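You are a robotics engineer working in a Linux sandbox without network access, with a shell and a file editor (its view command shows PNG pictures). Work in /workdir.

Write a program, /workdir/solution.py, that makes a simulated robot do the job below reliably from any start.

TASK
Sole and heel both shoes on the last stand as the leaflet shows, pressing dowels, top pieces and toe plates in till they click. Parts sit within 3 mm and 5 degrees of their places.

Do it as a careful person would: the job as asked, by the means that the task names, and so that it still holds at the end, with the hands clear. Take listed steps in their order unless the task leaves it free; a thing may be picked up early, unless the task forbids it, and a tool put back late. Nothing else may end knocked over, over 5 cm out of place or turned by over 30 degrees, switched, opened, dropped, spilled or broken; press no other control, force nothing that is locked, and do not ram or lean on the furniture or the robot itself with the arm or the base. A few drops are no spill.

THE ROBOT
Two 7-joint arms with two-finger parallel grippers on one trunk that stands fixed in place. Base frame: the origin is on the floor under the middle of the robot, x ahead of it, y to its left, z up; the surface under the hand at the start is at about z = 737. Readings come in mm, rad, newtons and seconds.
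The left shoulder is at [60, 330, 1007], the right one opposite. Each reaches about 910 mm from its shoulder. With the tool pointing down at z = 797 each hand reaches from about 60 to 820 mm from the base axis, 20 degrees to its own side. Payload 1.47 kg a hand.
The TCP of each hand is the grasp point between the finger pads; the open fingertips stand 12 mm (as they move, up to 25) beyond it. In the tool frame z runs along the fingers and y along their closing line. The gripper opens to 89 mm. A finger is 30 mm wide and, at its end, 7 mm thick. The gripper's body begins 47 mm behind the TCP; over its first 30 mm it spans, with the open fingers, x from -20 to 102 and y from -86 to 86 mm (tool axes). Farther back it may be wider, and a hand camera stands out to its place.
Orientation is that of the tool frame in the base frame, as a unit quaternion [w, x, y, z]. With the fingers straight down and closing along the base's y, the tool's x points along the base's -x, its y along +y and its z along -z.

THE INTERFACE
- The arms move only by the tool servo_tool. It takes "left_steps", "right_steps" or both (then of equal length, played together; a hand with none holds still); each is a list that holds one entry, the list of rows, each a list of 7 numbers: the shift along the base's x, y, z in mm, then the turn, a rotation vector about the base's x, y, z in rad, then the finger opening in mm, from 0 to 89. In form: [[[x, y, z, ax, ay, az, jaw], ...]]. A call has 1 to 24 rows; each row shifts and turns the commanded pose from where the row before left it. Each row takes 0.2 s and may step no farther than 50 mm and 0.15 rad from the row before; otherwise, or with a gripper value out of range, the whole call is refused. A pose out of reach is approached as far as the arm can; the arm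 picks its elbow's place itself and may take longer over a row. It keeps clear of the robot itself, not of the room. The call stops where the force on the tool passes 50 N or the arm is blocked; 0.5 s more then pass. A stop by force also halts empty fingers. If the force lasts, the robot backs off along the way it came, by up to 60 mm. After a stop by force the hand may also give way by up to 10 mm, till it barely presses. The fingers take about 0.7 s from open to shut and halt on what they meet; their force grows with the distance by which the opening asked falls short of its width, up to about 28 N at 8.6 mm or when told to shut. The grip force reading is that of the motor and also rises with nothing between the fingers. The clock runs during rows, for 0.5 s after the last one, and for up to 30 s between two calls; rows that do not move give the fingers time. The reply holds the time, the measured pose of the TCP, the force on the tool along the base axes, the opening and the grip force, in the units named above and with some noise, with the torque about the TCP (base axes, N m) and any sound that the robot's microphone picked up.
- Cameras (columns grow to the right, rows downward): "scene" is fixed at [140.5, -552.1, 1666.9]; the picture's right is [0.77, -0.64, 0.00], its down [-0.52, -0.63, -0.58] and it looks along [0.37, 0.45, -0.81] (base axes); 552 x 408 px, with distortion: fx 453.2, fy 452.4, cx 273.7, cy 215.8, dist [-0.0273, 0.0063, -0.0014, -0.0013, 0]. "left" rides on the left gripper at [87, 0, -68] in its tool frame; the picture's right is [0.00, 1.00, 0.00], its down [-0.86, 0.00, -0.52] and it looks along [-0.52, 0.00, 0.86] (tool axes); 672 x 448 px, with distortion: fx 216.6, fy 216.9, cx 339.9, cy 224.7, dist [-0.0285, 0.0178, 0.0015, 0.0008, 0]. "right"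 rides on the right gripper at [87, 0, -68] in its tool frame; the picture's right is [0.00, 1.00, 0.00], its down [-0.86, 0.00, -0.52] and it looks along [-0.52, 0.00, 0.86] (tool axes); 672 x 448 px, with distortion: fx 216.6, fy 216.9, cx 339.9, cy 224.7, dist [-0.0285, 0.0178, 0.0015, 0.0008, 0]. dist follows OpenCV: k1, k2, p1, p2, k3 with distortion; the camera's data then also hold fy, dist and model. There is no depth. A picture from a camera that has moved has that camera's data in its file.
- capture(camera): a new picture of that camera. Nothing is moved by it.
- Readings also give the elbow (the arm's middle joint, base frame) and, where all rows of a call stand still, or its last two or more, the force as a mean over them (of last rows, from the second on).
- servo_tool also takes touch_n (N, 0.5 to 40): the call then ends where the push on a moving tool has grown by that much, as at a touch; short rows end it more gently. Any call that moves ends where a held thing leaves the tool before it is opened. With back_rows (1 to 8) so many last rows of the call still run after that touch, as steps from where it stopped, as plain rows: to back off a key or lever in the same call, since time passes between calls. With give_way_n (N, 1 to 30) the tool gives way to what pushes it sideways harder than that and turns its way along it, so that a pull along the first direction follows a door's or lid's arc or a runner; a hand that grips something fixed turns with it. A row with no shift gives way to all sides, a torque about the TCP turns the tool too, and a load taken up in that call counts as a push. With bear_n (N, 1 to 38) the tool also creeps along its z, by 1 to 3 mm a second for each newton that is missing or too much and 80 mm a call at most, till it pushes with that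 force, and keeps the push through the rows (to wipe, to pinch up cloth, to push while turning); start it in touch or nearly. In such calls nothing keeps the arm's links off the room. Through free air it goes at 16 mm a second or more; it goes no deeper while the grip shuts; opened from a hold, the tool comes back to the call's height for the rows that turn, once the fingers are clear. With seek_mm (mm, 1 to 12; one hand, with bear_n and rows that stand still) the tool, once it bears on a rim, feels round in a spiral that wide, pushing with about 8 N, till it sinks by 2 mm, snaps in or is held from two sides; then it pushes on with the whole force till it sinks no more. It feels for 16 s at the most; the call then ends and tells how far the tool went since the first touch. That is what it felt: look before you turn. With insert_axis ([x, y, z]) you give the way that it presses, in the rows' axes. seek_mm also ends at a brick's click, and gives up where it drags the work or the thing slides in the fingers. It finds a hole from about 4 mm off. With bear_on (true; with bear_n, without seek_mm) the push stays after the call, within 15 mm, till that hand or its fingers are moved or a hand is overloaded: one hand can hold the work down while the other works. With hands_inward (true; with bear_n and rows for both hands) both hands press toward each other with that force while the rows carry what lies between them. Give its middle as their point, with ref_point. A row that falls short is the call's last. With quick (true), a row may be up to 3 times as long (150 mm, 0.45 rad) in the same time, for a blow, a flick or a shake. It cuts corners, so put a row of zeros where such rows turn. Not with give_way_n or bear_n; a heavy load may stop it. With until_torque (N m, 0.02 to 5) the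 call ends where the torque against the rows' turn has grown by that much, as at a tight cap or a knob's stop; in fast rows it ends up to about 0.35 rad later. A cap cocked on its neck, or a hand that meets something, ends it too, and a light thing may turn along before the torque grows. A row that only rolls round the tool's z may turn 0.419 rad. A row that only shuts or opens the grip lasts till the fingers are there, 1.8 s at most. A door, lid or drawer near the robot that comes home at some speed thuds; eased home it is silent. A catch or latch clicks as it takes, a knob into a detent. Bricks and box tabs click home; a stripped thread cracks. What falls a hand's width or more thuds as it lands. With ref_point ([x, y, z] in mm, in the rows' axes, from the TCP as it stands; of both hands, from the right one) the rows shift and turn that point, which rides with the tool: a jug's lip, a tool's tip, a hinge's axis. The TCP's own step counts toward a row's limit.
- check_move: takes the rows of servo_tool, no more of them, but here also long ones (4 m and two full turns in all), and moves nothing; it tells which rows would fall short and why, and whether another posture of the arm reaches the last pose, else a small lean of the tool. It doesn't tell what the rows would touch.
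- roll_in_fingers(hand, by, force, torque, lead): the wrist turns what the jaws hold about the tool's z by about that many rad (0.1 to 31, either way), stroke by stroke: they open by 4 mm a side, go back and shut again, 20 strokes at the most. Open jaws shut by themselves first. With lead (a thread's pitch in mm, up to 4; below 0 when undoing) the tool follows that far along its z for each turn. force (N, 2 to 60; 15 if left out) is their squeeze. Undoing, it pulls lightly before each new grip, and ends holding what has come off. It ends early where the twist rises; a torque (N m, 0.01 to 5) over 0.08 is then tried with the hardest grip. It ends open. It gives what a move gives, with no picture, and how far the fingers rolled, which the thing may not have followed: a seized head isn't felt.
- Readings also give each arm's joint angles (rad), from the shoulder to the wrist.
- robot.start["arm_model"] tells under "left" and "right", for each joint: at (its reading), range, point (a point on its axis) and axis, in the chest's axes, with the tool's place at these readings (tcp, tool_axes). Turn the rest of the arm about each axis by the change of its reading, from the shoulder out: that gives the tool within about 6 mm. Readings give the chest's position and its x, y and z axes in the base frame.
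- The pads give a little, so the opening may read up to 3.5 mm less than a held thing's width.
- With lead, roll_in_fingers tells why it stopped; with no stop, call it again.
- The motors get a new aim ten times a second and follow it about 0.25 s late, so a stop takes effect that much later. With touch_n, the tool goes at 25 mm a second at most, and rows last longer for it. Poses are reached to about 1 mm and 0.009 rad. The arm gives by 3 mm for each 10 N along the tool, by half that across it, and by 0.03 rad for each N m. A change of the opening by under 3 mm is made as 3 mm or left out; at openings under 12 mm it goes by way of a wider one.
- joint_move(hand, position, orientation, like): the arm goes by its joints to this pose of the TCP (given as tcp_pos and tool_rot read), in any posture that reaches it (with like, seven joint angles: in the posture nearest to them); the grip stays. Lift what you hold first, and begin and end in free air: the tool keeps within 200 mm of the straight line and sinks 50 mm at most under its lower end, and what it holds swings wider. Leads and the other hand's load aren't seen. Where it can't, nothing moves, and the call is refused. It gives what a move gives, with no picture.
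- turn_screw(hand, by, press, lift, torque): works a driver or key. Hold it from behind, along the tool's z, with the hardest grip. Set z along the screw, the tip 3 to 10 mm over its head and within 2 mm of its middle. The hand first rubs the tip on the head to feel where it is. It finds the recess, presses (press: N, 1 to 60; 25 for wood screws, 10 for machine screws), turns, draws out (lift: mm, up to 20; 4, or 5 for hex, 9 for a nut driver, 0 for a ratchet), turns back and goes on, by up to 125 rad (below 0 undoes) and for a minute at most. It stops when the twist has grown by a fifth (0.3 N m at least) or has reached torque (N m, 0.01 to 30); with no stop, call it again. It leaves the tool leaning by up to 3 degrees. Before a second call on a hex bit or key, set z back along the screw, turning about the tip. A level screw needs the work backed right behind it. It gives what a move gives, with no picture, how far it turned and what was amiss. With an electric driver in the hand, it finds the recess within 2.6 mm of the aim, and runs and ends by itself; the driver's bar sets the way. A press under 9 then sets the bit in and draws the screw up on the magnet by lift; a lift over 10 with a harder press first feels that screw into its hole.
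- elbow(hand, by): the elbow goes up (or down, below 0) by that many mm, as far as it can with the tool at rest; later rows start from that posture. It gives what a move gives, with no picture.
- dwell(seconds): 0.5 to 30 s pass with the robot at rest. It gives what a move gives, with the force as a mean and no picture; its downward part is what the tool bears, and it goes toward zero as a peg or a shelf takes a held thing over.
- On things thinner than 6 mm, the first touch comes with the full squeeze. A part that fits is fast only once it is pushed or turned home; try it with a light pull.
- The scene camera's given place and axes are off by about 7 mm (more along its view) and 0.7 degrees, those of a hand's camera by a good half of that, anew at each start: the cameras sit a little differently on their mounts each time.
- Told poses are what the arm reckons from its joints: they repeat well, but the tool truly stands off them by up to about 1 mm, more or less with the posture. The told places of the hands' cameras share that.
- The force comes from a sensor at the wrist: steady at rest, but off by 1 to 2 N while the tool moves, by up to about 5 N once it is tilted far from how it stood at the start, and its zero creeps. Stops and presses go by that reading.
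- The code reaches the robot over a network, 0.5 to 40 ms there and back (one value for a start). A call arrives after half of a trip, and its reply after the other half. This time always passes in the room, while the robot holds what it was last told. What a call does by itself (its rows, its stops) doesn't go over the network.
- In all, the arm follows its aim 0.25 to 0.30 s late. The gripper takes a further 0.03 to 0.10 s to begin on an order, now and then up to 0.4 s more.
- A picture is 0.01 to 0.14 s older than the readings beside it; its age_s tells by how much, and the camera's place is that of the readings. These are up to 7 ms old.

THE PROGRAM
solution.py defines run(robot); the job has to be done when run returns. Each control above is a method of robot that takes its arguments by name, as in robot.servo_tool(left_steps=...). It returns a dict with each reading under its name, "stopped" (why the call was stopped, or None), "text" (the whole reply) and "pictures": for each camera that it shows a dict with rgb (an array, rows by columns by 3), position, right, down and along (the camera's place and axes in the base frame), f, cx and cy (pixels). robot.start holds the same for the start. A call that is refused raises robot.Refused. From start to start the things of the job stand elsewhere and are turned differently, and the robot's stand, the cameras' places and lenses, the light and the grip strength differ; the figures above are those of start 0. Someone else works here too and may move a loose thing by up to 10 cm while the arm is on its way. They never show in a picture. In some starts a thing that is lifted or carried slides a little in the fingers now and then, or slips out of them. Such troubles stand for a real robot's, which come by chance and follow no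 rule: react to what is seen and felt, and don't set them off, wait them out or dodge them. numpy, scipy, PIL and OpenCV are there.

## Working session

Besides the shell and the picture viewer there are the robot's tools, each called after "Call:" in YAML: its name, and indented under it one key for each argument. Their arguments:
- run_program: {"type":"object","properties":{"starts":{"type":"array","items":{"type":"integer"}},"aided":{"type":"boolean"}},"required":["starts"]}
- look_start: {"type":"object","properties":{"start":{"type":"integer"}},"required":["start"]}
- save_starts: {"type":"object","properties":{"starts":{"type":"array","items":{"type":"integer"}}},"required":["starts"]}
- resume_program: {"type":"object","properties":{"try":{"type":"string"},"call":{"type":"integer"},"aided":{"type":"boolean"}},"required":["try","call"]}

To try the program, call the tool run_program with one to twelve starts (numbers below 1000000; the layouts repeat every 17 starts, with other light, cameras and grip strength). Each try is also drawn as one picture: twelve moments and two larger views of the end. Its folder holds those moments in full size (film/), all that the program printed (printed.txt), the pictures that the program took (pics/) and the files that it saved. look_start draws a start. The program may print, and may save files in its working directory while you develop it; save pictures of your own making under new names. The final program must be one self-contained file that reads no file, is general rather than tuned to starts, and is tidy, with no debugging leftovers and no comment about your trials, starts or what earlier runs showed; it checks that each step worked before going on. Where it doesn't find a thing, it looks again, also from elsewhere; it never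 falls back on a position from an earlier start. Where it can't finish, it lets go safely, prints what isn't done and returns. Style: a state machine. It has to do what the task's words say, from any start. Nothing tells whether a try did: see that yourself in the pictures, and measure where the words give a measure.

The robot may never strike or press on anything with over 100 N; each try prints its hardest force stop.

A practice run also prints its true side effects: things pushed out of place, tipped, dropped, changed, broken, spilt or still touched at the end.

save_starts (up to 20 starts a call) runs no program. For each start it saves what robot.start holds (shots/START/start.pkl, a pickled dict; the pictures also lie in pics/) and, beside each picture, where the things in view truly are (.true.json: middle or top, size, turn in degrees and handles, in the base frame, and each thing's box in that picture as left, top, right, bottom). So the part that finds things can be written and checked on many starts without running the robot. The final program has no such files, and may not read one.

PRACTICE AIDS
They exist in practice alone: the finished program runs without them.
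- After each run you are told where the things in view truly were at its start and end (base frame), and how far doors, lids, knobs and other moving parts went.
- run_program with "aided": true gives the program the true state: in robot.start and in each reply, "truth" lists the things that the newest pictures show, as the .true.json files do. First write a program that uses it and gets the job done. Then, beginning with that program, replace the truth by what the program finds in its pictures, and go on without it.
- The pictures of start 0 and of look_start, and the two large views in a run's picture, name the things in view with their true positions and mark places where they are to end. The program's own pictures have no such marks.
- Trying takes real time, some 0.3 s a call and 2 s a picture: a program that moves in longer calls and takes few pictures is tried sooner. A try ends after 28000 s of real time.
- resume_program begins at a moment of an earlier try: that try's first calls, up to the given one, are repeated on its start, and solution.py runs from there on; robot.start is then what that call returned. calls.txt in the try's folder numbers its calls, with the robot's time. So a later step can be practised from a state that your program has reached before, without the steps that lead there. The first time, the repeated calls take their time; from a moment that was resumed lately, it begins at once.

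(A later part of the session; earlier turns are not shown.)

```bash
cd /workdir && cat src/d_arm.py; cat dbg.py
```

```text
# ---------------------------------------------------------------- the arms

DOWN = frame(roll=180)                    # the fingers point down and the camera is ahead of them
CAMERA = np.array([87.0, 0.0, -68.0])     # in the tool's axes
UPPER_ARM, FOREARM, WRIST_OFFSET, HAND_LENGTH = 297.7, 351.2, 76.0, 247.0
FOREARM_KINK = np.radians(12.75)
FULL_STRETCH = 644.0
EASY_POSTURE = [0.0, -0.5, 0.0, 2.1, 0.0, 1.4, 0.0]
WIDE_OPEN = 89.0
PUSHES = (14, 26, 38, 42, 45, 48, 48)
GIVE = (0.25, 0.7)                        # how far each newton on the tool moves it outward and up

Posture = namedtuple("Posture", "elbow wrist ahead stretch bend")


class Setback(Exception):
    """A step did not work out and has to be taken up afresh."""


@functools.lru_cache(maxsize=None)
def hand_balls(opening):
    """Balls (x, y, z, radius) in the tool's axes that cover the fingers, gripper and camera."""
    half, tip = opening / 2, tip_reach(opening)
    side = np.r_[grid((-13, -6, 0, 6, 13), (half + 2, half + 5.5), (tip - 2, tip - 9), (2,)),
                 grid((-10, 0, 10), (half + 5.5,), (tip - 20, tip - 32), (6,)),
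                 grid((-8, 8), (half + 10,), (tip - 49,), (12,)),
                 grid((-9, 9), (half + 24, half + 37.5), (tip - 65,), (9,)),
                 grid((-5, 5), (half + 27,), (tip - 82,), (13,)),
                 grid((-17, 17), (12, 38), (-54,), (12,)),
                 [(0, 24, -72, 30), (0, 16, -98, 33), (0, 10, -125, 36), (0, 42, -160, 13),
                  (86, 8, -84, 22), (-43, 6, -92, 19), (-43, 6, -108, 19)]]
    middle = np.r_[[(55, 0, -108, 15)], grid((0,), (0,), np.arange(-250, -149, 25), (40,))]
    return np.r_[side, side * [1, -1, 1, 1], middle]


class Link:
    """The robot, with its latest readings and the clicks heard so far."""

    def __init__(self, robot):
        self.robot, self.readings, self.clicks = robot, robot.start, 0

    def call(self, control, **arguments):
        try:
            reply = getattr(self.robot, control)(**arguments)
        except self.robot.Refused as refusal:
            raise Setback(refusal) from refusal
        self.clicks += any(sound in str(reply.get("heard")) for sound in ("snap", "click"))
        self.readings = {**self.readings, **reply}
        return reply


class Arm:
    """One arm with its gripper and camera."""

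    def __init__(self, link, side):
        self.link, self.side = link, side
        start = link.robot.start
        self.shoulder = np.add(start["chest position"], start["arm_model"][side]["point"][0])
        self.grey = bench_tone(start["pictures"][side]["rgb"])
        self.jaw = WIDE_OPEN
        self.aim = self.tool              # where the rows sent so far have led the tool
        self.load = 0                     # how hard the tool was last told to push
        self.fix = np.eye(4)
        self.stand = None                 # the stand's pose as this arm reckons it

    def reading(self, name):
        return np.array(self.link.readings[f"{self.side}_{name}"], float)

    @property
    def tool(self):
        rotation = Rotation.from_quat(np.roll(self.reading("tool_rot"), -1)).as_matrix()
        return pose_of(rotation, self.reading("tcp_pos"))

    @property
    def opening(self):
        return float(self.reading("opening"))

    def posture(self, tool):
        """How the arm stands, with its elbow up, to bring the tool to this pose."""
        axis = tool[:3, 2]
        wrist = flange = tool[:3, 3] - HAND_LENGTH * axis
        ahead = unit((flange - self.shoulder) * [1, 1, 0])
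        for _ in range(3):
            wrist = flange - WRIST_OFFSET * ahead
            stretch, along = norm(wrist - self.shoulder), unit(wrist - self.shoulder)
            cosine = np.clip((UPPER_ARM ** 2 - FOREARM ** 2 + stretch ** 2) / (2 * stretch * UPPER_ARM), -1, 1)
            over = unit(UP - along[2] * along)
            elbow = self.shoulder + UPPER_ARM * (cosine * along + np.sqrt(1 - cosine ** 2) * over)
            fall = np.arctan2((elbow - wrist) @ over, (wrist - elbow) @ along) + FOREARM_KINK
            forearm = np.cos(fall) * along - np.sin(fall) * over
            ahead = unit(forearm - (forearm @ axis) * axis)
        under = -np.sin(fall) * along - np.cos(fall) * over
        downward = unit(axis - (axis @ forearm) * forearm) @ under
        bend = angle_between(forearm, axis) * np.interp(downward, (-0.8, 0.4), (0, 1))
        return Posture(elbow, wrist, ahead, stretch, bend)

    def twist(self, tool):
        """The angle of the last joint at this pose."""
        ahead = self.posture(tool).ahead
        return np.degrees(np.arctan2(-ahead @ tool[:3, 1], ahead @ tool[:3, 0]))

    def strain(self, tool):
        """How awkward a pose is for the arm; infinite where it is out of reach."""
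        posture, twist = self.posture(tool), abs(self.twist(tool))
        if not 205 < posture.stretch < FULL_STRETCH or twist > 160 or posture.bend < 18:
            return np.inf
        return (max(0, posture.stretch - 625, 8 * (posture.stretch - 637), 0.2 * (260 - posture.stretch))
                + max(0.03 * twist, 0.4 * (twist - 105)) + max(0, 30 - posture.bend))

    def outward(self, tool):
        return unit((tool[:3, 3] - self.shoulder) * [1, 1, 0])

    def within_reach(self, tool):
        """The pose, drawn toward the shoulder as far as it must be."""
        return shifted(tool, -1.1 * max(0, self.posture(tool).stretch - FULL_STRETCH + 3) * self.outward(tool))

    def balls(self, tool, opening):
        """The middles and radii of balls that cover the hand and the forearm."""
        hand, posture = hand_balls(round(opening)), self.posture(tool)
        forearm = np.linspace(posture.wrist, posture.elbow, 5)
        return np.r_[apply(tool, hand[:, :3]), forearm], np.r_[hand[:, 3], [60] * 5]

    def sweep(self, start, goal):
        """Poses from start to goal along which the last joint stays within its range."""
        joint = MIRROR[self.side] * np.degrees(self.reading("joint angles")[-1])
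        twists = joint + (self.twist(start) - joint + 180) % 360 - 180, self.twist(goal)
        count = int(max(norm(goal[:3, 3] - start[:3, 3]) / 40, abs(twists[1] - twists[0]) / 15)) + 1
        poses = []
        for share in np.arange(1, count) / count:
            pose = turned(start, share * swing(start[:3, 2], goal[:3, 2]), start[:3, 3])
            pose = self.within_reach(shifted(pose, share * (goal[:3, 3] - start[:3, 3])))
            poses.append(pose @ frame(yaw=np.interp(share, (0, 1), twists) - self.twist(pose)))
        return poses + [goal]

    def move(self, poses, step=32.0, rest=0, **options):
        """Take the tool through the poses and let it rest; gives the reason if it was stopped."""
        path = [self.aim]
        for a, b in zip(path + poses, poses):
            count = int(max(norm(b[:3, 3] - a[:3, 3]) / step, norm(turn_vector(b @ inverse(a))) / 7.5)) + 1
            path += [blend(a, b, (i + 1) / count) for i in range(count)]
        path = path[1:] + path[-1:] * rest
        most = 16 if step > 30 else 24
        while path:
            count = int(np.ceil(len(path) / np.ceil(len(path) / most))) if step > 30 else most
            leg, path = path[:count], path[count:]
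            rows = [np.r_[b[:3, 3] - a[:3, 3], np.radians(turn_vector(b @ inverse(a))), self.jaw].tolist()
                    for a, b in zip([self.aim] + leg, leg)]
            reply = self.link.call("servo_tool", **{self.side + "_steps": [rows]}, **options)
            self.aim = leg[-1]
            if reply["stopped"] or "bear_n" in options or "out of reach" in reply["text"]:
                self.aim = self.tool
                return reply["stopped"] or ("the arm fell short" if path else None)
            if path and step > 30:
                self.raise_elbow()
        return None

    def miss(self, goal):
        """How far the fingertips are from where they would be at the goal."""
        tips = grid((-15, 15), (-15, 15), (20,))
        return norm(apply(self.tool, tips) - apply(goal, tips)).mean()

    def settle(self, goal, **options):
        """Lower the tool to a pose close by, again and again till it stands there exactly."""
        for _ in range(5):
            self.aim = blend(self.aim, self.tool, 0.6)
            stopped = self.move([shifted(goal, 2.5 * UP), goal], step=5, rest=1, **options)
            if stopped or self.miss(goal) < 0.5:
                return stopped
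        return None

    def bear(self, force):
        """Push straight down on what the tool touches, giving way to all sides."""
        self.load = force
        if force <= 38:
            return self.move([], rest=10, bear_n=force, give_way_n=1, insert_axis=[0, 0, -1])
        excess = self.reading("contact_force") - force * UP
        return self.move([shifted(self.aim, 0.5 * excess)], step=1.0, rest=2)

    def push_till_click(self):
        """Push harder and harder; give up where the fingertips slip off."""
        start = self.tool
        for force in PUSHES:
            if self.link.clicks or self.miss(start) > 11 or self.bear(force):
                return

    def draw_back(self, height):
        """Raise the tool, and take back in the same row what the arm has given under a push."""
        tool = self.tool
        self.aim = shifted(tool, -self.load * (GIVE[0] * self.outward(tool) + GIVE[1] * UP))
        self.move([self.within_reach(shifted(tool, height * UP))], step=49.9 if self.load > 3 else 10, rest=1)
        self.aim, self.load = self.tool, 0

    def grip(self, width):
        self.jaw = max(width - 12, 0.0)
        self.move([], rest=5)

    def let_go(self, opening):
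        """Ease the grip off before the fingers move, so that the part doesn't spring."""
        openings = [*np.arange(max(self.jaw + 4, 12), opening - 3, 4.0), opening, opening]
        self.link.call("servo_tool", **{self.side + "_steps": [[[0.0] * 6 + [float(o)] for o in openings]]})
        self.jaw = opening

    def raise_elbow(self):
        """Bring the elbow back over the arm where it has swung out to a side."""
        posture, elbow = self.posture(self.tool), self.reading("elbow")
        planes = np.cross([elbow, posture.elbow] - self.shoulder, posture.wrist - self.shoulder)
        if angle_between(*planes) > 14:
            self.link.call("elbow", hand=self.side, by=float(posture.elbow[2] - elbow[2] + 5))

    def unwind(self, goal):
        """Go by the joints to a pose in free air, and into an easy posture."""
        orientation = np.roll(Rotation.from_matrix(goal[:3, :3]).as_quat(), 1)
        self.link.call("joint_move", hand=self.side, position=goal[:3, 3].tolist(),
                       orientation=orientation.tolist(), like=EASY_POSTURE)

    def view(self, picture, obstacles=None):
        return View(picture, self.fix, self.grey, self.tool, self.opening, obstacles)

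    def look(self, obstacles=None):
        return self.view(self.link.call("capture", camera=self.side)["pictures"][self.side], obstacles)




# ================= development only =================
import pickle as _pk, time as _time, os as _os, traceback as _tb, builtins as _bi, io as _io, base64 as _b64, zlib as _zl
np.set_printoptions(precision=2, suppress=True, linewidth=220)
_LOG = open('log.txt', 'w') if not globals().get('OFFLINE') else None
def _log(*a):
    if _LOG: _bi.print(*a, file=_LOG); _LOG.flush()
    else: _bi.print(*a)
def print(*a):
    _log('>>>', *a)
    if _LOG and (CONFIG.get('loud') or CONFIG.get('snap') or 'Traceback' in str(a[0])): _bi.print(*a)
_S = dict(calls=0, pics=0, quiet=0, t0=_time.time(), snap=0)
_SHAPES = {f'{k}': v for k, v in list(globals().items()) if isinstance(v, Shape)}
_SHAPES.update({f'SHOE_{k}': v for k, v in SHOES.items()}); _SHAPES.update({f'SOLE_{k}': v for k, v in SOLES.items()}); _SHAPES.update({f'CORK_{k}': v for k, v in CORKS.items()})
def _ps(p): return f'{p[:3,3]} yaw {yaw_of(p):.1f} tilt {tilt_of(p):.1f}'
def _elb(h):
    a = _S.get('job') and _S['job'].arms[h]
    if not a: return ''
    p = a.posture(a.tool); al = unit(p.wrist - a.shoulder); e = a.reading('elbow') - a.shoulder; e = e - (e @ al) * al; up = unit(UP - al[2] * al)
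    return f'E{np.degrees(np.arctan2(e @ np.cross(up, al), e @ up)) * MIRROR[h]:.0f}/{norm(a.reading("elbow") - p.elbow):.0f}/{p.stretch:.0f}'
_call = Link.call
def _call2(self, control, **a):
    r = _call(self, control, **a); _S['calls'] += 1
    if control == 'capture':
        _S['pics'] += 1
        if 'truth' in r: _S['truth'] = r['truth']
        return r
    h = a.get('hand') or ('left' if 'left_steps' in a else 'right')
    rows = a.get(h + '_steps', [[]])[0]
    ex = {k: v for k, v in r.items() if not (k.startswith('left_') or k.startswith('right_') or 'joints allow' in k or k in ('stopped', 'text', 'clock', 'chest position', 'chest axes', 'pictures', 'truth'))}
    _log(f'   #{_S["calls"]} t{r["clock"]:.0f} {h[0]} {control if control!="servo_tool" else len(rows)}', np.sum(rows, 0)[:3] if rows else '', f'j{rows[-1][6]:.0f}' if rows else '',
         {k: v for k, v in a.items() if 'steps' not in k and k != 'insert_axis'} or '', '->', r[h + '_tcp_pos'], 'F', r[h + '_contact_force'], 'o', r[h + '_opening'], 'g', r[h + '_grip_force'],
         'q567', np.degrees(r[h + '_joint angles']).round(), _elb(h), (r['stopped'] or '')[:70], ex or '')
    return r
Link.call = _call2
_view = Arm.view
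def _view2(self, picture, obstacles=None):
    v = _view(self, picture, obstacles); v.n = _S['pics']
    if _LOG:
        p = {k: x for k, x in picture.items() if k != 'rgb'}; p['png'] = cv2.imencode('.png', np.ascontiguousarray(picture['rgb'][:, :, ::-1]))[1]
        _pk.dump(dict(picture=p, fix=self.fix, grey=self.grey, tool=self.tool, opening=self.opening, obstacles=obstacles and obstacles.__dict__, truth=_S.get('truth')), open(f'view_{v.n:03d}.pkl', 'wb'))
        _log(f'   view {v.n} {self.side}')
    return v
Arm.view = _view2
_fit = fit
_FITS = []
def fit(shape, views, guess, slack, *a, **k):
    s = _fit(shape, views, guess, slack, *a, **k)
    if not _S['quiet']:
        _log(f'  fit {shape.name} v{[v.n for v in views]} q{s.quality:.2f} s{s.seen:.2f} {_ps(s.pose)} d', shape.centre(s.pose) - shape.centre(guess), turn_vector(s.pose @ inverse(guess)))
        _FITS.append(([k for k, v in _SHAPES.items() if v is shape][0], [v.n for v in views], s.pose))
    return s
_locate = Bench.locate
def _locate2(self, shape, views, *a, **k):
    _S['quiet'] += 1; t = _time.time()
    try: r = _locate(self, shape, views, *a, **k)
    finally: _S['quiet'] -= 1
    _log(f'  locate {shape.name} v{[v.n for v in views]} {_time.time()-t:.1f}s', *[_ps(p.pose) for p in r])
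    for p in r: _FITS.append(([k for k, v in _SHAPES.items() if v is shape][0], [v.n for v in views], p.pose))
    return r
Bench.locate = _locate2
_cal = calibrate
def calibrate(*a):
    f, s = _cal(*a); _log('  calibrate', len(a[0]), f[:3, 3], turn_vector(f), _ps(s), a[3]); return f, s
class _P(_pk.Pickler):
    def persistent_id(s, o):
        if isinstance(o, Shape): return ('shape', [k for k, v in _SHAPES.items() if v is o][0])
        if isinstance(o, Link): return ('link', '')
        if isinstance(o, View): return ('none', '')
        if isinstance(o, type) and globals().get(o.__name__) is o: return ('class', o.__name__)
class _OldHold:
    def __new__(c, *a): return object.__new__(c)
def _unpickle(data, link):
    class U(_pk.Unpickler):
        def persistent_load(s, p): return dict(shape=_SHAPES.get(p[1]), link=link, none=None)[p[0]] if p[0] != 'class' else _OldHold if p[1] == 'Hold' and CONFIG.get('old') else globals()[p[1]]
    return U(_io.BytesIO(data)).load()
def _wrap(name):
    f = getattr(Job, name)
    def g(self):
        _S['job'] = self
        _log(f'== {name} [{20-len(self.steps)}]', self.steps and f'{self.step.shape.name} {self.step.side}', f'call {_S["calls"]} real {_time.time()-_S["t0"]:.0f}')
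        if _LOG and name in ('find', 'plan', 'align', 'insert', 'press', 'inspect', 'recover', 'search', 'grasp', 'finish'):
            b = _io.BytesIO(); _P(b).dump((name, self.__dict__)); _SNAPS.setdefault(_S['calls'], _zl.compress(b.getvalue()))
        if name == 'find' and (20 - len(self.steps) >= CONFIG.get('stop', 99) or _S['calls'] > CONFIG.get('cap', 850)): return None
        if name == 'find' and 20 - len(self.steps) in CONFIG.get('skip', ()):
            self.steps.pop(0); return self.find if self.steps else self.finish
        if name in CONFIG.get('hook', {}): return globals()[CONFIG['hook'][name]](self, f)
        if name == 'approach':
            h = self.hold; _log(f'  plan {h.arm.side} cost {h.cost:.0f} w{h.grip.width} {tuple(h.manner)} pick {_ps(h.pick@h.tool)} put {_ps(h.put@h.tool)}')
            if h.cost > 90 or self.errand != 'insert': print('HOLD', h.arm.side[0], round(h.cost), round(h.grip.width), tuple(map(int, h.manner)), 'via ' + self.errand if self.errand != 'insert' else '')
        return f(self)
    g.__name__ = name
    setattr(Job, name, g)
_SNAPS = {}
_names = list(Job.__dict__)
for _n in _names[_names.index('find_stand'):]:
    if not _n.startswith('_'): _wrap(_n)
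_run = run
def run(robot):
    try:
        if CONFIG.get('snap'):
            link = Link(robot); job = Job.__new__(Job)
            name, job.__dict__ = _unpickle(_zl.decompress(_b64.b64decode(CONFIG['snap'])), link)
            _S['calls'] = CONFIG['call']
            if not hasattr(job, 'failures'):
                job.failures, job.visited, job.place, job.presses, job.hold = [], [], None, 0, None
                for a in job.arms.values(): a.load = 0
                job.bench.leads = [Lead(*l, 180) for l in job.bench.leads]
            if not hasattr(job, 'unsurveyed'): job.unsurveyed = []
            job.run(getattr(job, CONFIG.get('state', name)))
        else: _run(robot)
    except Exception:
        print(_tb.format_exc())
    finally:
        _pk.dump(_FITS, open('fits.pkl', 'wb')); _pk.dump(_SNAPS, open('snaps.pkl', 'wb'))
        print(f'calls {_S["calls"]} pics {_S["pics"]} real {_time.time()-_S["t0"]:.0f}')
```

```bash
cd /workdir && cat src/a_geometry.py src/b_shapes.py
```

```text
"""Sole and heel the two shoes on the last stand, step by step as the leaflet shows.

Each hand first calibrates its camera on the shoes and surveys its half of the bench.  A state
machine then takes every part through find, grasp, carry, insert, press and verify.  Parts are
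found by fitting their outlines to colour edges in the hand cameras' pictures.
Lengths are in mm, angles in degrees, poses are 4 x 4 matrices in the base frame.
"""
import contextlib
import functools
import itertools
from collections import namedtuple

import cv2
import numpy as np
from scipy.interpolate import PchipInterpolator
from scipy.optimize import minimize
from scipy.spatial.transform import Rotation

# ---------------------------------------------------------------- poses

UP = np.array([0.0, 0.0, 1.0])
inverse = np.linalg.inv


def norm(v):
    return np.linalg.norm(v, axis=-1)


def unit(v):
    return v / (norm(v)[..., None] + 1e-12)


def turn_matrix(vector):
    return cv2.Rodrigues(np.radians(np.asarray(vector, float)))[0]


def turn_vector(matrix):
    return np.degrees(Rotation.from_matrix(matrix[:3, :3]).as_rotvec())


def pose_of(rotation, position):
    pose = np.eye(4)
    pose[:3, :3], pose[:3, 3] = rotation, position
    return pose


def frame(x=0.0, y=0.0, z=0.0, yaw=0.0, pitch=0.0, roll=0.0):
    rotation = turn_matrix([0, 0, yaw]) @ turn_matrix([0, pitch, 0]) @ turn_matrix([roll, 0, 0])
    return pose_of(rotation, [x, y, z])


def apply(pose, points):
    return np.asarray(points, float) @ pose[:3, :3].T + pose[:3, 3]


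def shifted(pose, shift):
    return pose_of(pose[:3, :3], pose[:3, 3] + shift)


def turned(pose, vector, about):
    rotation = turn_matrix(vector)
    return pose_of(rotation, about - rotation @ about) @ pose


def blend(a, b, share):
    rotation = turn_matrix(share * turn_vector(b @ inverse(a))) @ a[:3, :3]
    return pose_of(rotation, a[:3, 3] + share * (b[:3, 3] - a[:3, 3]))


def angle_between(a, b):
    return np.degrees(np.arccos(np.clip(unit(a) @ unit(b), -1, 1)))


def swing(a, b):
    """The shortest turn that takes direction a to direction b."""
    return unit(np.cross(a, b)) * angle_between(a, b)


def yaw_of(pose):
    return np.degrees(np.arctan2(pose[1, 0], pose[0, 0]))


def tilt_of(pose):
    return angle_between(pose[:3, 2], UP)


def grid(*axes):
    return np.array(list(itertools.product(*axes)), float)


def box(pose, a, b):
    """The box between two corners, given in the axes of a pose: its own pose and half sizes."""
    a, b = np.array(a, float), np.array(b, float)
    return pose_of(pose[:3, :3], apply(pose, (a + b) / 2)), abs(b - a) / 2


class Obstacles:
    """Boxes that the hand keeps clear of and that the camera can't see through."""

    def __init__(self, boxes):
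        poses, halves = map(np.array, zip(*boxes))
        self.turns, self.middles, self.halves = poses[:, :3, :3], poses[:, None, :3, 3], halves[:, None]

    def distance(self, points):
        out = abs((points - self.middles) @ self.turns) - self.halves
        return (norm(np.maximum(out, 0)) + np.minimum(out.max(-1), 0)).min(0)

    def free_share(self, eye, points):
        """What share of the way from the eye to each point is free; the boxes count as a little smaller."""
        start = (eye - self.middles) @ self.turns
        way = (points - eye) @ self.turns + 1e-9
        middle, half = -start / way, np.maximum(self.halves - 2, 0.1) / abs(way)
        enters, leaves = (middle - half).max(-1), (middle + half).min(-1)
        return np.where((enters < leaves) & (leaves > 0), enters, 1).clip(0, 1).min(0)


# ---------------------------------------------------------------- the things of the job
# A shoe's axes: origin in its rear heel hole, x to the toe, z up.  Outlines are those of the
# right-hand shoe, as rows of (x, least y, greatest y); the left-hand shoe is its mirror image.

SOLE_OUTLINE = [
    (-20.6, -3, 3), (-20, -6.6, 6.6), (-19, -9.2, 9.4), (-17, -12.1, 12.2), (-14, -14.7, 14.8),
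    (-10, -17, 17.1), (-5, -19.2, 19.3), (0, -20.8, 21), (10, -23.2, 23.5), (20, -24.6, 25.4),
    (30, -25.4, 26.8), (40, -25.4, 27.6), (50, -24.8, 28), (60, -24, 28.1), (70, -23.6, 28.6),
    (80, -24.4, 29.9), (90, -26.5, 31.9), (100, -29.8, 34.7), (110, -33.3, 37.1),
    (120, -36.3, 38.6), (130, -38.1, 39), (140, -38.9, 38.6), (150, -39.1, 37.5),
    (160, -38.8, 36.2), (170, -37.6, 33.9), (180, -35.7, 30.7), (190, -33.1, 26.8),
    (200, -29.9, 22.2), (210, -25.8, 16.5), (216, -22.5, 12.1), (220, -19.3, 8.3),
    (222, -16.7, 5.5), (223.5, -13.7, 1.7), (224.4, -8.5, -3)]
CORK_OUTLINE = [
    (130.9, -22.5, 22.8), (132, -24.2, 24.7), (133, -25.1, 25.5), (135, -25.7, 26.2),
    (140, -26.2, 26), (147, -26.4, 25.4), (154, -26.4, 24.4), (161, -26, 23.2), (168, -25.2, 21.4),
    (175, -23.9, 19.3), (182, -22, 16.5), (188, -20.3, 14.1), (191, -19, 12.5), (192, -18.1, 11.6),
    (193, -16, 9.5)]
HEEL_OUTLINE = [(x, -y, y) for x, y in [
    (-18.1, 1.5), (-17.5, 5), (-16, 9), (-14, 12.1), (-11, 15.2), (-7, 17.8), (-2, 19.8), (4, 21.6),
    (12, 23.3), (20, 24.6), (28, 25.7), (36, 26.5), (43, 27), (45, 26.5), (46, 25)]]
PLATE_OUTLINE = [(x, -y, y) for x, y in [
    (-9.4, 20), (-7, 20), (-3, 19.7), (-1, 19.3), (1, 18.6), (3, 17.4), (5, 15.8), (7, 13.6),
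    (8.6, 11.3), (10.1, 8.2), (11.1, 4.8), (11.5, 1.5)]]
DOWEL_HOLES = (0.0, 30.0)
TOE_HOLE = (209.0, -4.1)
WAIST = (51.0, 125.0)                     # the shoe rises between these two x
RISE = 15.0
SLOPE = np.degrees(np.arctan2(RISE, WAIST[1] - WAIST[0]))
SHOE_SPACING = 120.0
SHOE_HEIGHT = 124.5                       # heel seat over the bench
RAIL_HEIGHT = 18.0
MIRROR = {"right": 1, "left": -1}

# Colours are (warmth, greenness, brightness) against the bench's: see tone_of.  The rarity tells
# how sure it is that nothing round a thing has its colour; sheens are its colours where it shines.
Colour = namedtuple("Colour", "middle spread rarity sheens", defaults=[0.6, ()])
# A grip: the point between the pads, the closing line's yaw and the face's pitch there, the
# width, how far the fingertips reach below that point, and how unwelcome the grip is.
Grip = namedtuple("Grip", "at yaw pitch width bite cost")


def rise(x):
    return np.interp(x, WAIST, (0.0, RISE))


def outline(rows, mirror=1, shift=0.0):
    """The smooth, counter-clockwise loop through rows of (x, least y, greatest y)."""
    rows = np.array(rows, float)
    x = np.interp(np.arange(0, len(rows) - 0.9, 1 / 3), np.arange(len(rows)), rows[:, 0])
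    y = PchipInterpolator(rows[:, 0], rows[:, 1:])(x)
    loop = np.r_[np.c_[x, y[:, 0]], np.c_[x, y[:, 1]][::-1]]
    return (loop * [1, mirror] + [0, shift])[::mirror]


def rectangle(x0, x1, y0, y1):
    return np.array([[x0, y0], [x1, y0], [x1, y1], [x0, y1]], float)


def circle(x, y, radius, count=24):
    angle = np.linspace(0, 2 * np.pi, count, endpoint=False)
    return np.c_[x + radius * np.cos(angle), y + radius * np.sin(angle)]


def along_loop(loop, step, least, carried=None):
    """Evenly spaced points of a loop (or of values carried along it) and its outward normals."""
    sides = np.roll(loop, -1, 0) - loop
    lengths = norm(sides) + 1e-9
    ends = np.cumsum(lengths)
    count = int(max(least, ends[-1] / step))
    at = (np.arange(count) + 0.5) * ends[-1] / count
    i = np.searchsorted(ends, at)
    share = ((at - ends[i]) / lengths[i] + 1)[:, None]
    values = loop if carried is None else carried
    points = values[i] + share * (np.roll(values, -1, 0)[i] - values[i])
    return points, unit(np.c_[sides[i, 1], -sides[i, 0]])


def grown(loop, by):
    points, normals = along_loop(loop, 1.0, 12)
    return points + by * normals


def sole_boxes(pose, mirror, depth):
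    """Boxes round a sole, or round a shoe's welt, piece by piece from heel to toe."""
    loop, boxes = outline(SOLE_OUTLINE, mirror), []
    cuts = (-21, WAIST[0], 88, 105, WAIST[1], 180, 195, 205, 213, 219, 224)
    for a, b in zip(cuts, cuts[1:]):
        y = loop[(loop[:, 0] >= a) & (loop[:, 0] <= b), 1]
        slope = np.degrees(np.arctan2(rise(b) - rise(a), b - a))
        boxes.append(box(pose @ frame(a, 0, rise(a), pitch=-slope), (0, y.min(), 0), (b - a, y.max(), -depth)))
    return boxes


class Shape:
    """What is known of a thing's form and colour, in its own axes.

    twins are the turns that leave it as it is; rests are the pitches at which it can lie.
    """

    def __init__(self, name, cloud, thick, colour, grips, twins):
        self.name, self.cloud, self.thick, self.colour, self.grips = name, cloud, thick, colour, grips
        self.twins = twins or [np.eye(4)]
        self.low, self.high = cloud.min(0), cloud.max(0)
        self.middle = (self.low + self.high) / 2
        self.radius = norm(cloud - self.middle).max()
        self.overturn = frame(z=-thick, roll=180)

    def centre(self, pose):
        return apply(pose, self.middle)

    def boxes(self, pose):
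        return [box(pose, self.low, self.high)]

    def lying(self, spot, yaw, pitch):
        """The pose in which the part touches a level spot."""
        attitude = frame(pitch=pitch)
        heights = apply(attitude, self.cloud)[:, 2]
        foot = self.cloud[heights < heights.min() + 0.1].mean(0)
        return spot @ frame(yaw=yaw) @ frame(*(foot - self.middle)[:2]) @ attitude @ frame(*-foot)

    def twin_near(self, pose, other):
        return max((pose @ twin for twin in self.twins), key=lambda p: np.sum(p[:3, :3] * other[:3, :3]))


class Sheet(Shape):
    """A sheet, known by the edges of its upper face; bent is the mirror of the shoe that it follows."""

    rests = (0, 180)

    def __init__(self, name, loops, holes, thick, colour, grips=(), twins=None, bent=0, step=2.0):
        self.loops, self.holes, self.bent = loops, holes, bent
        height = rise if bent else np.zeros_like
        samples = [along_loop(loop, step, 10) for loop in loops + [h[::-1] for h in holes]]
        flat, normal = (np.concatenate(s) for s in zip(*samples))

        def lifted(xy):
            return np.c_[xy, height(xy[:, 0])]

        self.rim = lifted(flat)
        self.ahead = lifted(flat + 0.2 * np.c_[-normal[:, 1], normal[:, 0]])
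        self.inner = lifted(flat - 2.5 * normal)
        super().__init__(name, np.r_[self.rim, self.rim - thick * UP], thick, colour, grips, twins)

    def boxes(self, pose):
        return sole_boxes(pose, self.bent, self.thick) if self.bent else super().boxes(pose)

    def contour(self, view, pose):
        """The rim's points, their outward normals in the picture, and how wide the wall shows there."""
        rim, ahead, inner, foot = view.project(
            apply(pose, [self.rim, self.ahead, self.inner, self.rim - self.thick * UP]))
        normal = unit(ahead - rim)[:, ::-1] * [1, -1]
        normal *= np.sign(((rim - inner) * normal).sum(1))[:, None]
        return self.rim, normal, np.clip(((foot - rim) * normal).sum(1), 0, 20)


class Solid(Shape):
    """A small convex body, known by its silhouette."""

    def __init__(self, name, layers, colour, grips, rests, twins=None, peg=0.0):
        self.corners = np.concatenate([np.c_[loop, np.full(len(loop), z)] for loop, z in layers])
        self.rests = rests
        self.core = np.c_[self.corners[:, :2], self.corners[:, 2].clip(-4, 4)]    # never inside a hole
        self.inner = 0.5 * (self.corners + self.corners.mean(0))
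        foot = self.corners[:, 2].min() - peg
        super().__init__(name, np.r_[[foot * UP], self.corners], np.ptp(self.corners[:, 2]), colour, grips, twins)
        self.middle = (self.corners.min(0) + self.corners.max(0)) / 2

    def contour(self, view, pose):
        seen = view.project(apply(pose, self.corners))
        hull = cv2.convexHull(seen.astype(np.float32), returnPoints=False)[:, 0]
        points, normal = along_loop(seen[hull], np.inf, 64, self.corners[hull])
        return points, normal, np.zeros(len(points))


def shoes_shape(places):
    """The bare undersides of the shoes at these places: pairs of mirror and y."""
    loops, holes = [], []
    for mirror, y in places:
        loops.append(grown(outline(SOLE_OUTLINE, mirror, y), -0.15))
        holes += [circle(x, y, 4.05) for x in DOWEL_HOLES]
        holes += [circle(TOE_HOLE[0], y + mirror * TOE_HOLE[1], 2.8),
                  rectangle(53.1, 120.9, y - 8.25, y + 8.25),
                  grown(outline(CORK_OUTLINE, mirror, y), 0.65)]
    return Sheet("shoes", loops, holes, 4.0, Colour((0.78, -0.03, 0.1), (0.2, 0.12, 0.8)),
                 bent=places[0][0], step=2.0 * len(places))


def sole_shape(mirror):
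    holes = HEEL_HOLES + [circle(TOE_HOLE[0], mirror * TOE_HOLE[1], 2.9)]
    grips = [Grip((68, mirror * 2.7, rise(68)), 90, -SLOPE, 54.5, 5.6, 0),
             Grip((36, mirror * 1.0, 0), 90, 0, 53.0, 5.6, 25), Grip((138, 0, RISE), 90, 0, 77.8, 5.6, 30),
             Grip((120, mirror * 0.4, RISE), 90, 0, 77.3, 5.6, 50), Grip((156, mirror * -0.5, RISE), 90, 0, 77.3, 5.6, 50)]
    return Sheet("sole", [grown(outline(SOLE_OUTLINE, mirror), 0.1)], holes, 5.0,
                 Colour((0.63, 0.08, 0.4), (0.15, 0.1, 0.7)), grips, bent=mirror, step=3.0)


def cork_shape(mirror):
    grips = [Grip((162, mirror * -3.0, 0), 0, 0, 62.2, 4.6, 0),
             Grip((147, mirror * -0.5, 0), 90, 0, 52.0, 4.6, 25)]
    return Sheet("cork filler", [outline(CORK_OUTLINE, mirror)], [], 4.0,
                 Colour((0.78, 0.07, 0.15), (0.16, 0.1, 0.7)), grips)


HEEL_HOLES = [circle(x, 0, 4.2) for x in DOWEL_HOLES]
HEEL_GRIPS = [Grip((14, 0, 0), 0, 0, 64.0, 6.0, 0), Grip((36, 0, 0), 90, 0, 53.5, 6.0, 35)]
STAND = shoes_shape([(mirror, -mirror * SHOE_SPACING / 2) for mirror in MIRROR.values()])
SHOES = {side: shoes_shape([(mirror, 0.0)]) for side, mirror in MIRROR.items()}
SOLES = {side: sole_shape(mirror) for side, mirror in MIRROR.items()}
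CORKS = {side: cork_shape(mirror) for side, mirror in MIRROR.items()}
SHANK = Sheet("shank", [rectangle(-33.0, 33.0, -7.0, 7.0)], [], 3.5,
              Colour((-0.04, -0.07, 0.2), (0.14, 0.09, 1.2)), [Grip((0, 0, 0), 90, 0, 14.5, 3.8, 0)],
              [frame(), frame(yaw=180)])
DARK_LIFT = Sheet("dark lift", [outline(HEEL_OUTLINE)], HEEL_HOLES, 6.0,
                  Colour((0.55, -0.2, -0.4), (0.24, 0.11, 0.7)), HEEL_GRIPS)
PALE_LIFT = Sheet("pale lift", [outline(HEEL_OUTLINE)], HEEL_HOLES, 6.0,
                  Colour((0.36, 0.09, 0.6), (0.15, 0.1, 0.7)), HEEL_GRIPS)
TOP_PIECE = Sheet("top piece", [outline(HEEL_OUTLINE)], [], 9.0,
                  Colour((-0.03, -0.08, -0.55), (0.13, 0.08, 0.7)), HEEL_GRIPS)
DOWEL = Solid("dowel", [(circle(0, 0, r), z) for r, z in ((2.6, 20), (4, 18.5), (4, -18.5), (2.6, -20))],
              Colour((0.52, 0.06, 0.1), (0.22, 0.13, 0.9)),
              [Grip((0, 0, 20), 90, 0, 8.0, 16.0, 0), Grip((4, 0, 12), 90, 90, 8.0, 8.3, 20)],
              (0, 90, 180, 270),
              [frame(yaw=yaw, roll=roll) for yaw in range(0, 360, 30) for roll in (0, 180)])
BRASS = Colour((1.2, 0.62, 0.1), (0.6, 0.36, 1.5), 1.0,
               [Colour((0.5, 0.38, 0.8), (0.25, 0.14, 0.6)), Colour((0.12, 0.05, 1.1), (0.2, 0.2, 0.45))])
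TOE_PLATE = Solid("toe plate", [(outline(PLATE_OUTLINE), z) for z in (0, -4)], BRASS,
                  [Grip((-5, 0, 0), 90, 0, 40.0, 6.0, 5), Grip((1, 0, 0), 0, 0, 20.9, 6.0, 0)],
                  (0, 49, -53, 180), peg=12.0)
# The stand is bolted down in a corner: its plate, the bench and two walls, from the stand's foot.
ROOM_BLOCKS = [((-28, -107, 0), (118, 107, 10)), ((-200, -1000, 0), (800, 1000, -200)),
               ((-600, 642, -200), (800, 1000, 1000)), ((494, -1000, -200), (800, 1000, 1000))]
# A shoe's upper and its post: x from, x to, half the width, depth under the heel seat.
SHOE_BLOCKS = [(-22, 140, 26, 52), (-16, 100, 18, 80), (140, 190, 24, 34), (26, 58, 16, 120)]
# The right-hand mat, its rests and its holders: x from, x to, y from, y to, height over the bench.
MAT_BLOCKS = [(-155, 155, -155, 155, 8), (-106, -66, 96, 120, 18), (33, 93, 96, 120, 33),
              (-140, 130, -4, 20, 18), (-140, 30, -92, -68, 18), (-92, -84, -150, -134, 18),
              (-48, -40, -150, -134, 18), (15, 85, -150, -130, 24), (88, 106, -89, -71, 22)]
LEAFLET = Sheet("leaflet", [rectangle(0, 315, -210, 210)], [], 0.0,
                Colour((0.03, -0.09, 0.85), (0.15, 0.1, 0.4)), step=10.0)
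LEAFLET_LEAN = -60.0


def mat_places(side):
    """The shapes that a mat is made for, each with its pose there."""
    places = [(SHANK, -65.7, -142.5, 21.5), (CORKS[side], -159.7, -79, 22), (DOWEL, 27.5, -140, 30),
              (DOWEL, 72.5, -140, 30), (SOLES[side], -102.3, 108, 23), (DARK_LIFT, -115.3, 8, 24),
              (DARK_LIFT, -15.2, 8, 24), (PALE_LIFT, 85, 8, 24), (TOP_PIECE, -115.3, -80, 27)]
    return [(shape, frame(x, MIRROR[side] * y, z)) for shape, x, y, z in places]
```

```bash
cd /workdir && cat src/c_vision.py
```

```text
# ---------------------------------------------------------------- seeing

Sighting = namedtuple("Sighting", "pose quality seen")


def tone_of(rgb):
    log = np.log(np.maximum(rgb, 0) + 6.0)
    red, green, blue = log[..., 0], log[..., 1], log[..., 2]
    return np.stack([red - blue, 2 * green - red - blue, (red + green + blue) / 3], -1)


def bench_tone(rgb):
    """The tone of the grey-green bench and walls, which fill most of a wide view."""
    tone = tone_of(cv2.blur(rgb, (3, 3))[:380:3, ::3].astype(np.float32)).reshape(-1, 3)
    level = np.median(tone[:, 2])
    grey = (abs(tone[:, 0]) < 0.3) & (tone[:, 1] > 0) & (abs(tone[:, 2] - level) < 0.6)
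    return np.median(tone[grey] if grey.any() else tone, 0)


def likeness(tone, colour):
    off = (tone - np.float32(colour.middle)) / np.float32(colour.spread)
    like = 1 / (1 + (off * off).sum(-1) ** 2)
    return np.max([like] + [likeness(tone, sheen) for sheen in colour.sheens], 0)


def sample(image, uv, method=cv2.INTER_LINEAR):
    uv = np.clip(uv, -50, 2000).astype(np.float32)
    if uv.ndim == 2:
        return cv2.remap(image, uv[None], None, method)[0]
    return cv2.remap(image, uv, None, method)


def tip_reach(opening):
    """How far the fingertips stand beyond the TCP; the fingers swing on 55 mm links."""
    return np.sqrt(55.0 ** 2 - (opening / 2 - 8.94) ** 2) - 29.7


def finger_blocks(opening):
    """Point sets, in the tool's axes, whose hulls cover the gripper in its own camera."""
    half, tip = opening / 2, tip_reach(opening)
    blocks = [grid((-38, 38), (-55, 55), (-78, -90))]
    for side in (-1, 1):
        pad = np.r_[grid((-15, 15), (half, half + 7.5), (tip,)),
                    grid((-15, 15), (half, half + 11), (tip - 18, tip - 40))]
        links = np.r_[grid((-17, 17), (half + 2, half + 16), (tip - 39,)),
                      grid((-17, 17), (half + 40,), (tip - 58,)),
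                      grid((-17, 17), (10, 60), (-80,))]
        blocks += [pad * [1, side, 1], links * [1, side, 1]]
    return blocks


class View:
    """A picture from a hand camera; fix is the camera's true pose in its told one."""

    def __init__(self, picture, fix, grey, tool, opening, obstacles=None):
        self.rgb = np.ascontiguousarray(picture["rgb"], np.float32)
        self.tone = tone_of(cv2.GaussianBlur(self.rgb, (0, 0), 0.7)) - grey
        axes = np.column_stack([picture[k] for k in ("right", "down", "along")])
        self.told = pose_of(Rotation.from_matrix(axes).as_matrix(), picture["position"])
        self.pose = self.told @ fix
        self.focal = np.array([picture["f"], picture.get("fy", picture["f"])])
        self.middle = np.array([picture["cx"], picture["cy"]])
        self.lens = np.array(picture.get("dist", np.zeros(5)), float)
        self.tool, self.obstacles = tool, obstacles
        self.clear = np.ones(self.rgb.shape[:2], np.float32)
        self.hide([apply(tool, block) for block in finger_blocks(opening)])

    def project(self, points):
        local = (points - self.pose[:3, 3]) @ self.pose[:3, :3]
        depth = np.maximum(local[..., 2], 1.0)
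        x, y = local[..., 0] / depth, local[..., 1] / depth
        r = np.minimum(x * x + y * y, 5.0)
        k1, k2, p1, p2, k3 = self.lens
        gain = 1 + r * (k1 + r * (k2 + r * k3)) + 2 * np.clip(p1 * y + p2 * x, -0.02, 0.02)
        return np.stack([x * gain + p2 * r, y * gain + p1 * r], -1) * self.focal + self.middle

    def ray(self, uv):
        plain = (np.array(uv, float) - self.middle) / self.focal
        plain = cv2.undistortPoints(plain.reshape(1, 1, 2), np.eye(3), self.lens).ravel()
        return unit(self.pose[:3, :3] @ np.r_[plain, 1])

    def shows(self, points):
        """Which of the points are in the picture and hidden by nothing."""
        shown = sample(self.clear, self.project(points)) > 0.9
        return shown & (self.obstacles.free_share(self.pose[:3, 3], points) == 1) if self.obstacles else shown

    def scale(self, point):
        """Pixels to the mm at a point."""
        return self.focal[0] / max((point - self.pose[:3, 3]) @ self.pose[:3, 2], 40.0)

    def hide(self, blocks):
        """Mark as unseen whatever lies behind the hulls of these point sets."""
        for points in blocks:
            points = points[(points - self.pose[:3, 3]) @ self.pose[:3, 2] > 8]
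            if len(points) > 2:
                hull = cv2.convexHull(self.project(points).round().astype(np.int32))
                cv2.fillConvexPoly(self.clear, hull, 0)
                cv2.polylines(self.clear, [hull], True, 0, 2)
        return self


def find_edges(view, shape, pose, reach):
    """Look along the contour's normals, reach pixels each way, for the edge of the shape.

    Gives the contour's points, where they were found, their normals, their weights (nought where
    no edge shows) and which of them are in sight.  Where a wall shows, the edge may be its foot.
    """
    points, normal, wall = shape.contour(view, pose)
    at = view.project(apply(pose, points))
    steps = np.arange(-reach - 2, reach + wall.max() + 2.01, 0.5)
    lines = at[:, None] + steps[:, None] * normal[:, None]
    aside = normal[:, None, ::-1] * [0.8, -0.8]
    rgb = sum(sample(view.rgb, lines + k * aside, cv2.INTER_CUBIC) for k in (-1, 0, 1)) / 3
    inner = view.project(apply(pose, shape.inner))
    tones = sample(view.tone, inner)
    own = (likeness(tones, shape.colour) > 0.3) & (sample(view.clear, inner) > 0.9)
    colour = shape.colour
    if isinstance(shape, Sheet) and own.sum() > 8:
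        colour = Colour(np.median(tones[own], 0), np.array(colour.spread) * [1, 1, 0.8])
    like = likeness(sample(view.tone, lines), colour)
    slope = norm(rgb[:, 4:] - rgb[:, :-4])
    before, peak, after = slope[:, 1:-3], slope[:, 2:-2], slope[:, 3:-1]
    score = like[:, :-8] * (1 - shape.colour.rarity * like[:, 8:]) * peak / (peak + 20)
    score *= (peak >= before) & (peak >= after) & (peak > 7)
    steps = steps[4:-4]
    off = np.minimum(abs(steps), abs(steps - wall[:, None])) / reach
    score *= off <= 1
    best = np.arange(len(at)), np.argmax(score * np.exp(-0.7 * off ** 2), 1)
    bend = np.maximum(2 * peak[best] - before[best] - after[best], 1e-3)
    offset = steps[best[1]] + np.clip(0.25 * (after[best] - before[best]) / bend, -0.3, 0.3)
    found = at + offset[:, None] * normal
    in_sight = view.shows(apply(pose, points)) & (sample(view.clear, at + 2 * normal) > 0.9)
    weight = np.clip((score[best] - 0.04) / 0.12, 0, 1) * (sample(view.clear, found) > 0.9)
    weight *= in_sight * np.where(wall > 0.5, 0.4, 1.0)
    down_wall = np.where(wall < 2, 0.5 * (wall > 0), offset > wall / 2)
    return points - np.outer(down_wall * shape.thick, UP), found, normal, weight, in_sight


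def edge_slopes(view, points, normal):
    """How fast points move along their normals in the picture as they move in space."""
    at = view.project(points)
    moved = view.project(points + 0.1 * np.eye(3)[:, None])
    return at, 10 * ((moved - at) * normal).sum(2).T


def fit(shape, views, guess, slack, reach=3.0, axes=np.eye(3)):
    """Fit a shape's pose to the edges in the views, starting up to reach mm off.

    slack tells how far the pose may be from the guess: three shifts and three turns, along the
    columns of axes.  The last view is taken as exact; the others may each be a little off.
    """
    size = 7 + 3 * (len(views) - 1)
    stiffness = 1 / np.r_[slack, 0.25, [0.4] * (size - 7)] ** 2
    state, pose, start = np.zeros(size), guess, shape.centre(guess)
    for share in (1.0, 0.7, 0.45, 0.25, 0.0, 0.0):
        rows, misses, weights, widths, sights = [], [], [], [], []
        for i, view in enumerate(reversed(views)):
            own = slice(4 + 3 * i, 7 + 3 * i)
            placed = shifted(pose, state[own]) if i else pose
            pixels = np.clip(np.round(share * reach * view.scale(start)), 2, 24)
            points, found, normal, weight, in_sight = find_edges(view, shape, placed, pixels)
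            points = apply(placed, points)
            at, slopes = edge_slopes(view, points, normal)
            row = np.zeros((len(points), size))
            row[:, :3] = slopes @ axes
            row[:, 3:6] = np.radians(np.cross(points - shape.centre(placed), slopes)) @ axes
            row[:, 6] = 1
            if i:
                row[:, own] = slopes
            rows.append(row)
            misses.append(((found - at) * normal).sum(1) - state[6])
            weights.append(weight)
            widths.append(np.full(len(points), 0.3 * pixels))
            sights.append(in_sight)
        rows, misses, weights, widths, sights = map(
            np.concatenate, (rows, misses, weights, widths, sights))
        step = np.zeros(size)
        for _ in range(4):
            trust = weights / (1 + ((misses - rows @ step) / widths) ** 2) / np.maximum(widths, 0.8) ** 2
            step = np.linalg.solve(rows.T @ (rows * trust[:, None]) + np.diag(stiffness),
                                   rows.T @ (trust * misses) - stiffness * state)
        state += step
        pose = shifted(turned(pose, axes @ step[3:6], shape.centre(pose)), axes @ step[:3])
    hits = np.minimum(weights / 0.3, 1) / (1 + ((misses - rows @ step) / 0.9) ** 4)
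    return Sighting(pose, hits.sum() / (sights.sum() + 3), sights.mean())


def way_up(views, pose):
    """A toe plate's pose, turned over if its grey pin is seen on the other face."""

    def warmth(view, points):
        return sample(view.tone, view.project(apply(upright, points)))[:, 0]

    upright = pose if tilt_of(pose) < 90 else pose @ TOE_PLATE.overturn
    pin, face = grid((-1.5, 0, 1.5), (-1.5, 0, 1.5), (2,)), grid((-4, 0, 4), (-10, 10), (0,))
    faces = [(view, np.median(warmth(view, face))) for view in views
             if angle_between(apply(inverse(upright), view.pose[:3, 3]), UP) < 60]
    pin_shows = [warmth(view, pin).min() < 0.65 * brass for view, brass in faces if brass > 0.7]
    if not pin_shows:
        return pose
    return upright @ TOE_PLATE.overturn if all(pin_shows) else upright


def fit_resting(shape, views, guess, reach):
    """Fit a loose part; it is taken to rest on something level unless the views say otherwise."""
    seen = fit(shape, views, guess, [6, 6, 6, 6, 6, 8], reach)
    tilt, hinge = tilt_of(seen.pose), unit(np.cross(UP, seen.pose[:3, 2]))
    rest = abs(min(shape.rests, key=lambda pitch: tilt_of(seen.pose @ frame(pitch=-pitch))))
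    doubt = 0.1 if isinstance(shape, Solid) else 0.02
    if abs(rest - tilt) < 30:
        resting = fit(shape, views, turned(seen.pose, (rest - tilt) * hinge, shape.centre(seen.pose)),
                      [6, 6, 6, 0.15, 8 if rest % 180 else 0.15, 8], 2,
                      np.column_stack([hinge, np.cross(UP, hinge), UP]))
        if resting.quality > seen.quality - doubt:
            seen = resting
    return seen._replace(pose=way_up(views, seen.pose)) if shape is TOE_PLATE else seen


def leaflet_guess(views, level):
    """The pose in which the leaflet, leaning back on the bench, best covers what is white."""
    spots = grid(np.arange(300, 1200, 20), np.arange(-700, 701, 20), (level + 5,))
    rim, normal = along_loop(LEAFLET.loops[0], 45, 0)
    fields = [cv2.blur((likeness(view.tone, LEAFLET.colour) - 0.3) * view.clear, (7, 7)) for view in views]
    choices = []
    for yaw in range(-70, 71, 5):
        pose, score = frame(yaw=yaw, pitch=LEAFLET_LEAN), 0
        for (view, field), way in itertools.product(zip(views, fields), (-1, 1)):
            points = apply(pose, np.c_[rim + way * 18 * normal, np.zeros(len(rim))])
            score = score - way * sample(field, view.project(spots[:, None] + points)).sum(1)
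        choices.append((score.max(), shifted(pose, spots[score.argmax()])))
    return max(choices, key=lambda choice: choice[0])[1]


def sheet_guesses(shape, view, plane, radius, yaws, count):
    """The best places for a sheet's upper face in a plane, within radius of its origin."""
    cell = max(1.0, shape.radius / 40, radius / 130)
    half = int(shape.radius / cell) + 5
    span = int(radius / cell) + half
    y, x = np.mgrid[-span:span + 1, -span:span + 1] * cell
    uv = view.project(apply(plane, np.dstack([x, y, 0 * x])))
    field = sample((likeness(view.tone, shape.colour) - 0.5) * view.clear, uv)
    scores = []
    for yaw in yaws:
        spin = turn_matrix([0, 0, yaw])[:2, :2]
        mask = np.zeros((2 * half + 1,) * 2, np.uint8)
        for loops, value in ((shape.loops, 1), (shape.holes, 0)):
            for loop in loops:
                corners = ((loop - shape.middle[:2]) @ spin.T / cell + half) * 16
                cv2.fillPoly(mask, [corners.round().astype(np.int32)], value, shift=4)
        ring = cv2.dilate(mask, np.ones((7, 7), np.uint8)) - mask
        band = mask - cv2.erode(mask, None, iterations=int(20 / cell))
        template = np.float32(band / band.sum() - ring / ring.sum())
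        scores.append(cv2.matchTemplate(field, template, cv2.TM_CCORR))
    which, score = np.argmax(scores, 0), np.max(scores, 0)
    guesses = []
    while len(guesses) < count and score.max() > 0.12:
        row, column = np.unravel_index(np.argmax(score), score.shape)
        x, y = (np.array([column, row]) - span + half) * cell
        middle = frame(*-shape.middle - shape.thick / 2 * UP)
        guesses.append(plane @ frame(x, y, 0, yaws[which[row, column]]) @ middle)
        cv2.circle(score, (int(column), int(row)), int((10 + shape.radius / 8) / cell), 0, -1)
    return guesses


def patches(shape, view):
    """Where the lines of sight through the patches of the shape's colour and size meet the bench."""
    mask = np.uint8((likeness(view.tone, shape.colour._replace(sheens=())) > 0.4) & (view.clear > 0))
    _, _, stats, middles = cv2.connectedComponentsWithStats(mask)
    eye, points = view.pose[:3, 3], []
    for area, middle in zip(stats[1:, cv2.CC_STAT_AREA], middles[1:]):
        if area >= 10:
            way = 800 * view.ray(middle)
            share = view.obstacles.free_share(eye, (eye + way)[None])[0]
            if 0.05 < share < 1 and 35 < area / view.scale(eye + share * way) ** 2 < 1500:
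                points.append(eye + share * way)
    return points


def solid_spots(shape, views):
    """Where a solid may be: where its patches meet in the two views, or just over the bench."""
    eyes = np.array([view.pose[:3, 3] for view in views])
    points = [patches(shape, view) for view in views]
    spots = []
    for pair in itertools.product(*points):
        rays = unit(np.array(pair) - eyes)
        lengths = np.linalg.lstsq(rays.T * [1, -1], eyes[1] - eyes[0], rcond=None)[0]
        ends = eyes + lengths[:, None] * rays
        if norm(ends[0] - ends[1]) < 6 and 0 < (ends - pair)[:, 2].max() < 50:
            spots.append(ends.mean(0))
    for eye, hits in zip(eyes, points):
        for point, height in itertools.product(hits, (6, 14)):
            spot = point + (eye - point) * height / max(eye[2] - point[2], 50)
            if all(norm(spot - other) > 4 for other in spots):
                spots.append(spot)
    return spots


def cover(shape, views, pose):
    """How well a solid at this pose covers a patch of its colour, and no more."""
    score = 0.0
    for view in views:
        points, normal, _ = shape.contour(view, pose)
        at = view.project(apply(pose, points))
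        inside, outside = likeness(sample(view.tone, np.stack([at - 1.5 * normal, at + 2 * normal])),
                                   shape.colour)
        shown = view.shows(apply(pose, points))
        score += ((inside - outside) * shown).sum() / (shown.sum() + 3)
    return score / len(views)


def solid_guesses(shape, views, spot):
    """The likeliest poses of a solid round a spot, one for each way in which it can rest."""
    choices = [[frame(*spot - sunk * UP) for sunk in (0, 5, 10)] if shape is DOWEL and not pitch else
               [frame(*spot, yaw, pitch) @ frame(*-shape.middle) for yaw in range(0, 360, 15)]
               for pitch in shape.rests if pitch < 180]
    best = [max(poses, key=lambda pose: cover(shape, views, pose)) for poses in choices]
    return [pose for pose in best if cover(shape, views, pose) > 0.15]


def calibrate(edges, fix, stand, touch):
    """The camera's fix and the stand's pose that agree best with all the views of the stand.

    edges are the views, each with the stand's edges as found in it; touch is the heel seat's
    height as felt, or None.
    """

    def unpack(x):
        return fix @ pose_of(turn_matrix(x[3:6]), x[:3]), stand @ frame(*x[6:10])

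    def misses(x):
        new_fix, new_stand = unpack(x)
        parts = []
        for (view, (points, found, normal, weight, _)), error in zip(edges, x[10:].reshape(-1, 6)):
            view.pose = view.told @ new_fix @ pose_of(turn_matrix(error[3:]), error[:3])
            parts.append(((view.project(apply(new_stand, points)) - found) * normal).sum(1) * weight)
        beliefs = np.r_[new_fix[:3, 3] / 7, turn_vector(new_fix) / 0.5,
                        (x[10:].reshape(-1, 6) / [0.3, 0.3, 0.3, 0.1, 0.1, 0.1]).ravel(),
                        0.0 if touch is None else (new_stand[2, 3] - touch) / 0.15]
        return np.concatenate(parts), beliefs

    x = np.zeros(10 + 6 * len(edges))
    for _ in range(5):
        seen, beliefs = misses(x)
        now = np.r_[seen, beliefs]
        slopes = np.stack([np.concatenate(misses(x + 0.01 * e)) - now for e in np.eye(len(x))], 1) * 100
        width = max(0.5, 2 * np.median(abs(seen[seen != 0])))
        trust = np.r_[2 / (1 + (seen / width) ** 2), np.ones(len(beliefs))]
        x -= np.linalg.solve(slopes.T @ (slopes * trust[:, None]), slopes.T @ (trust * now))
    return unpack(x)
```

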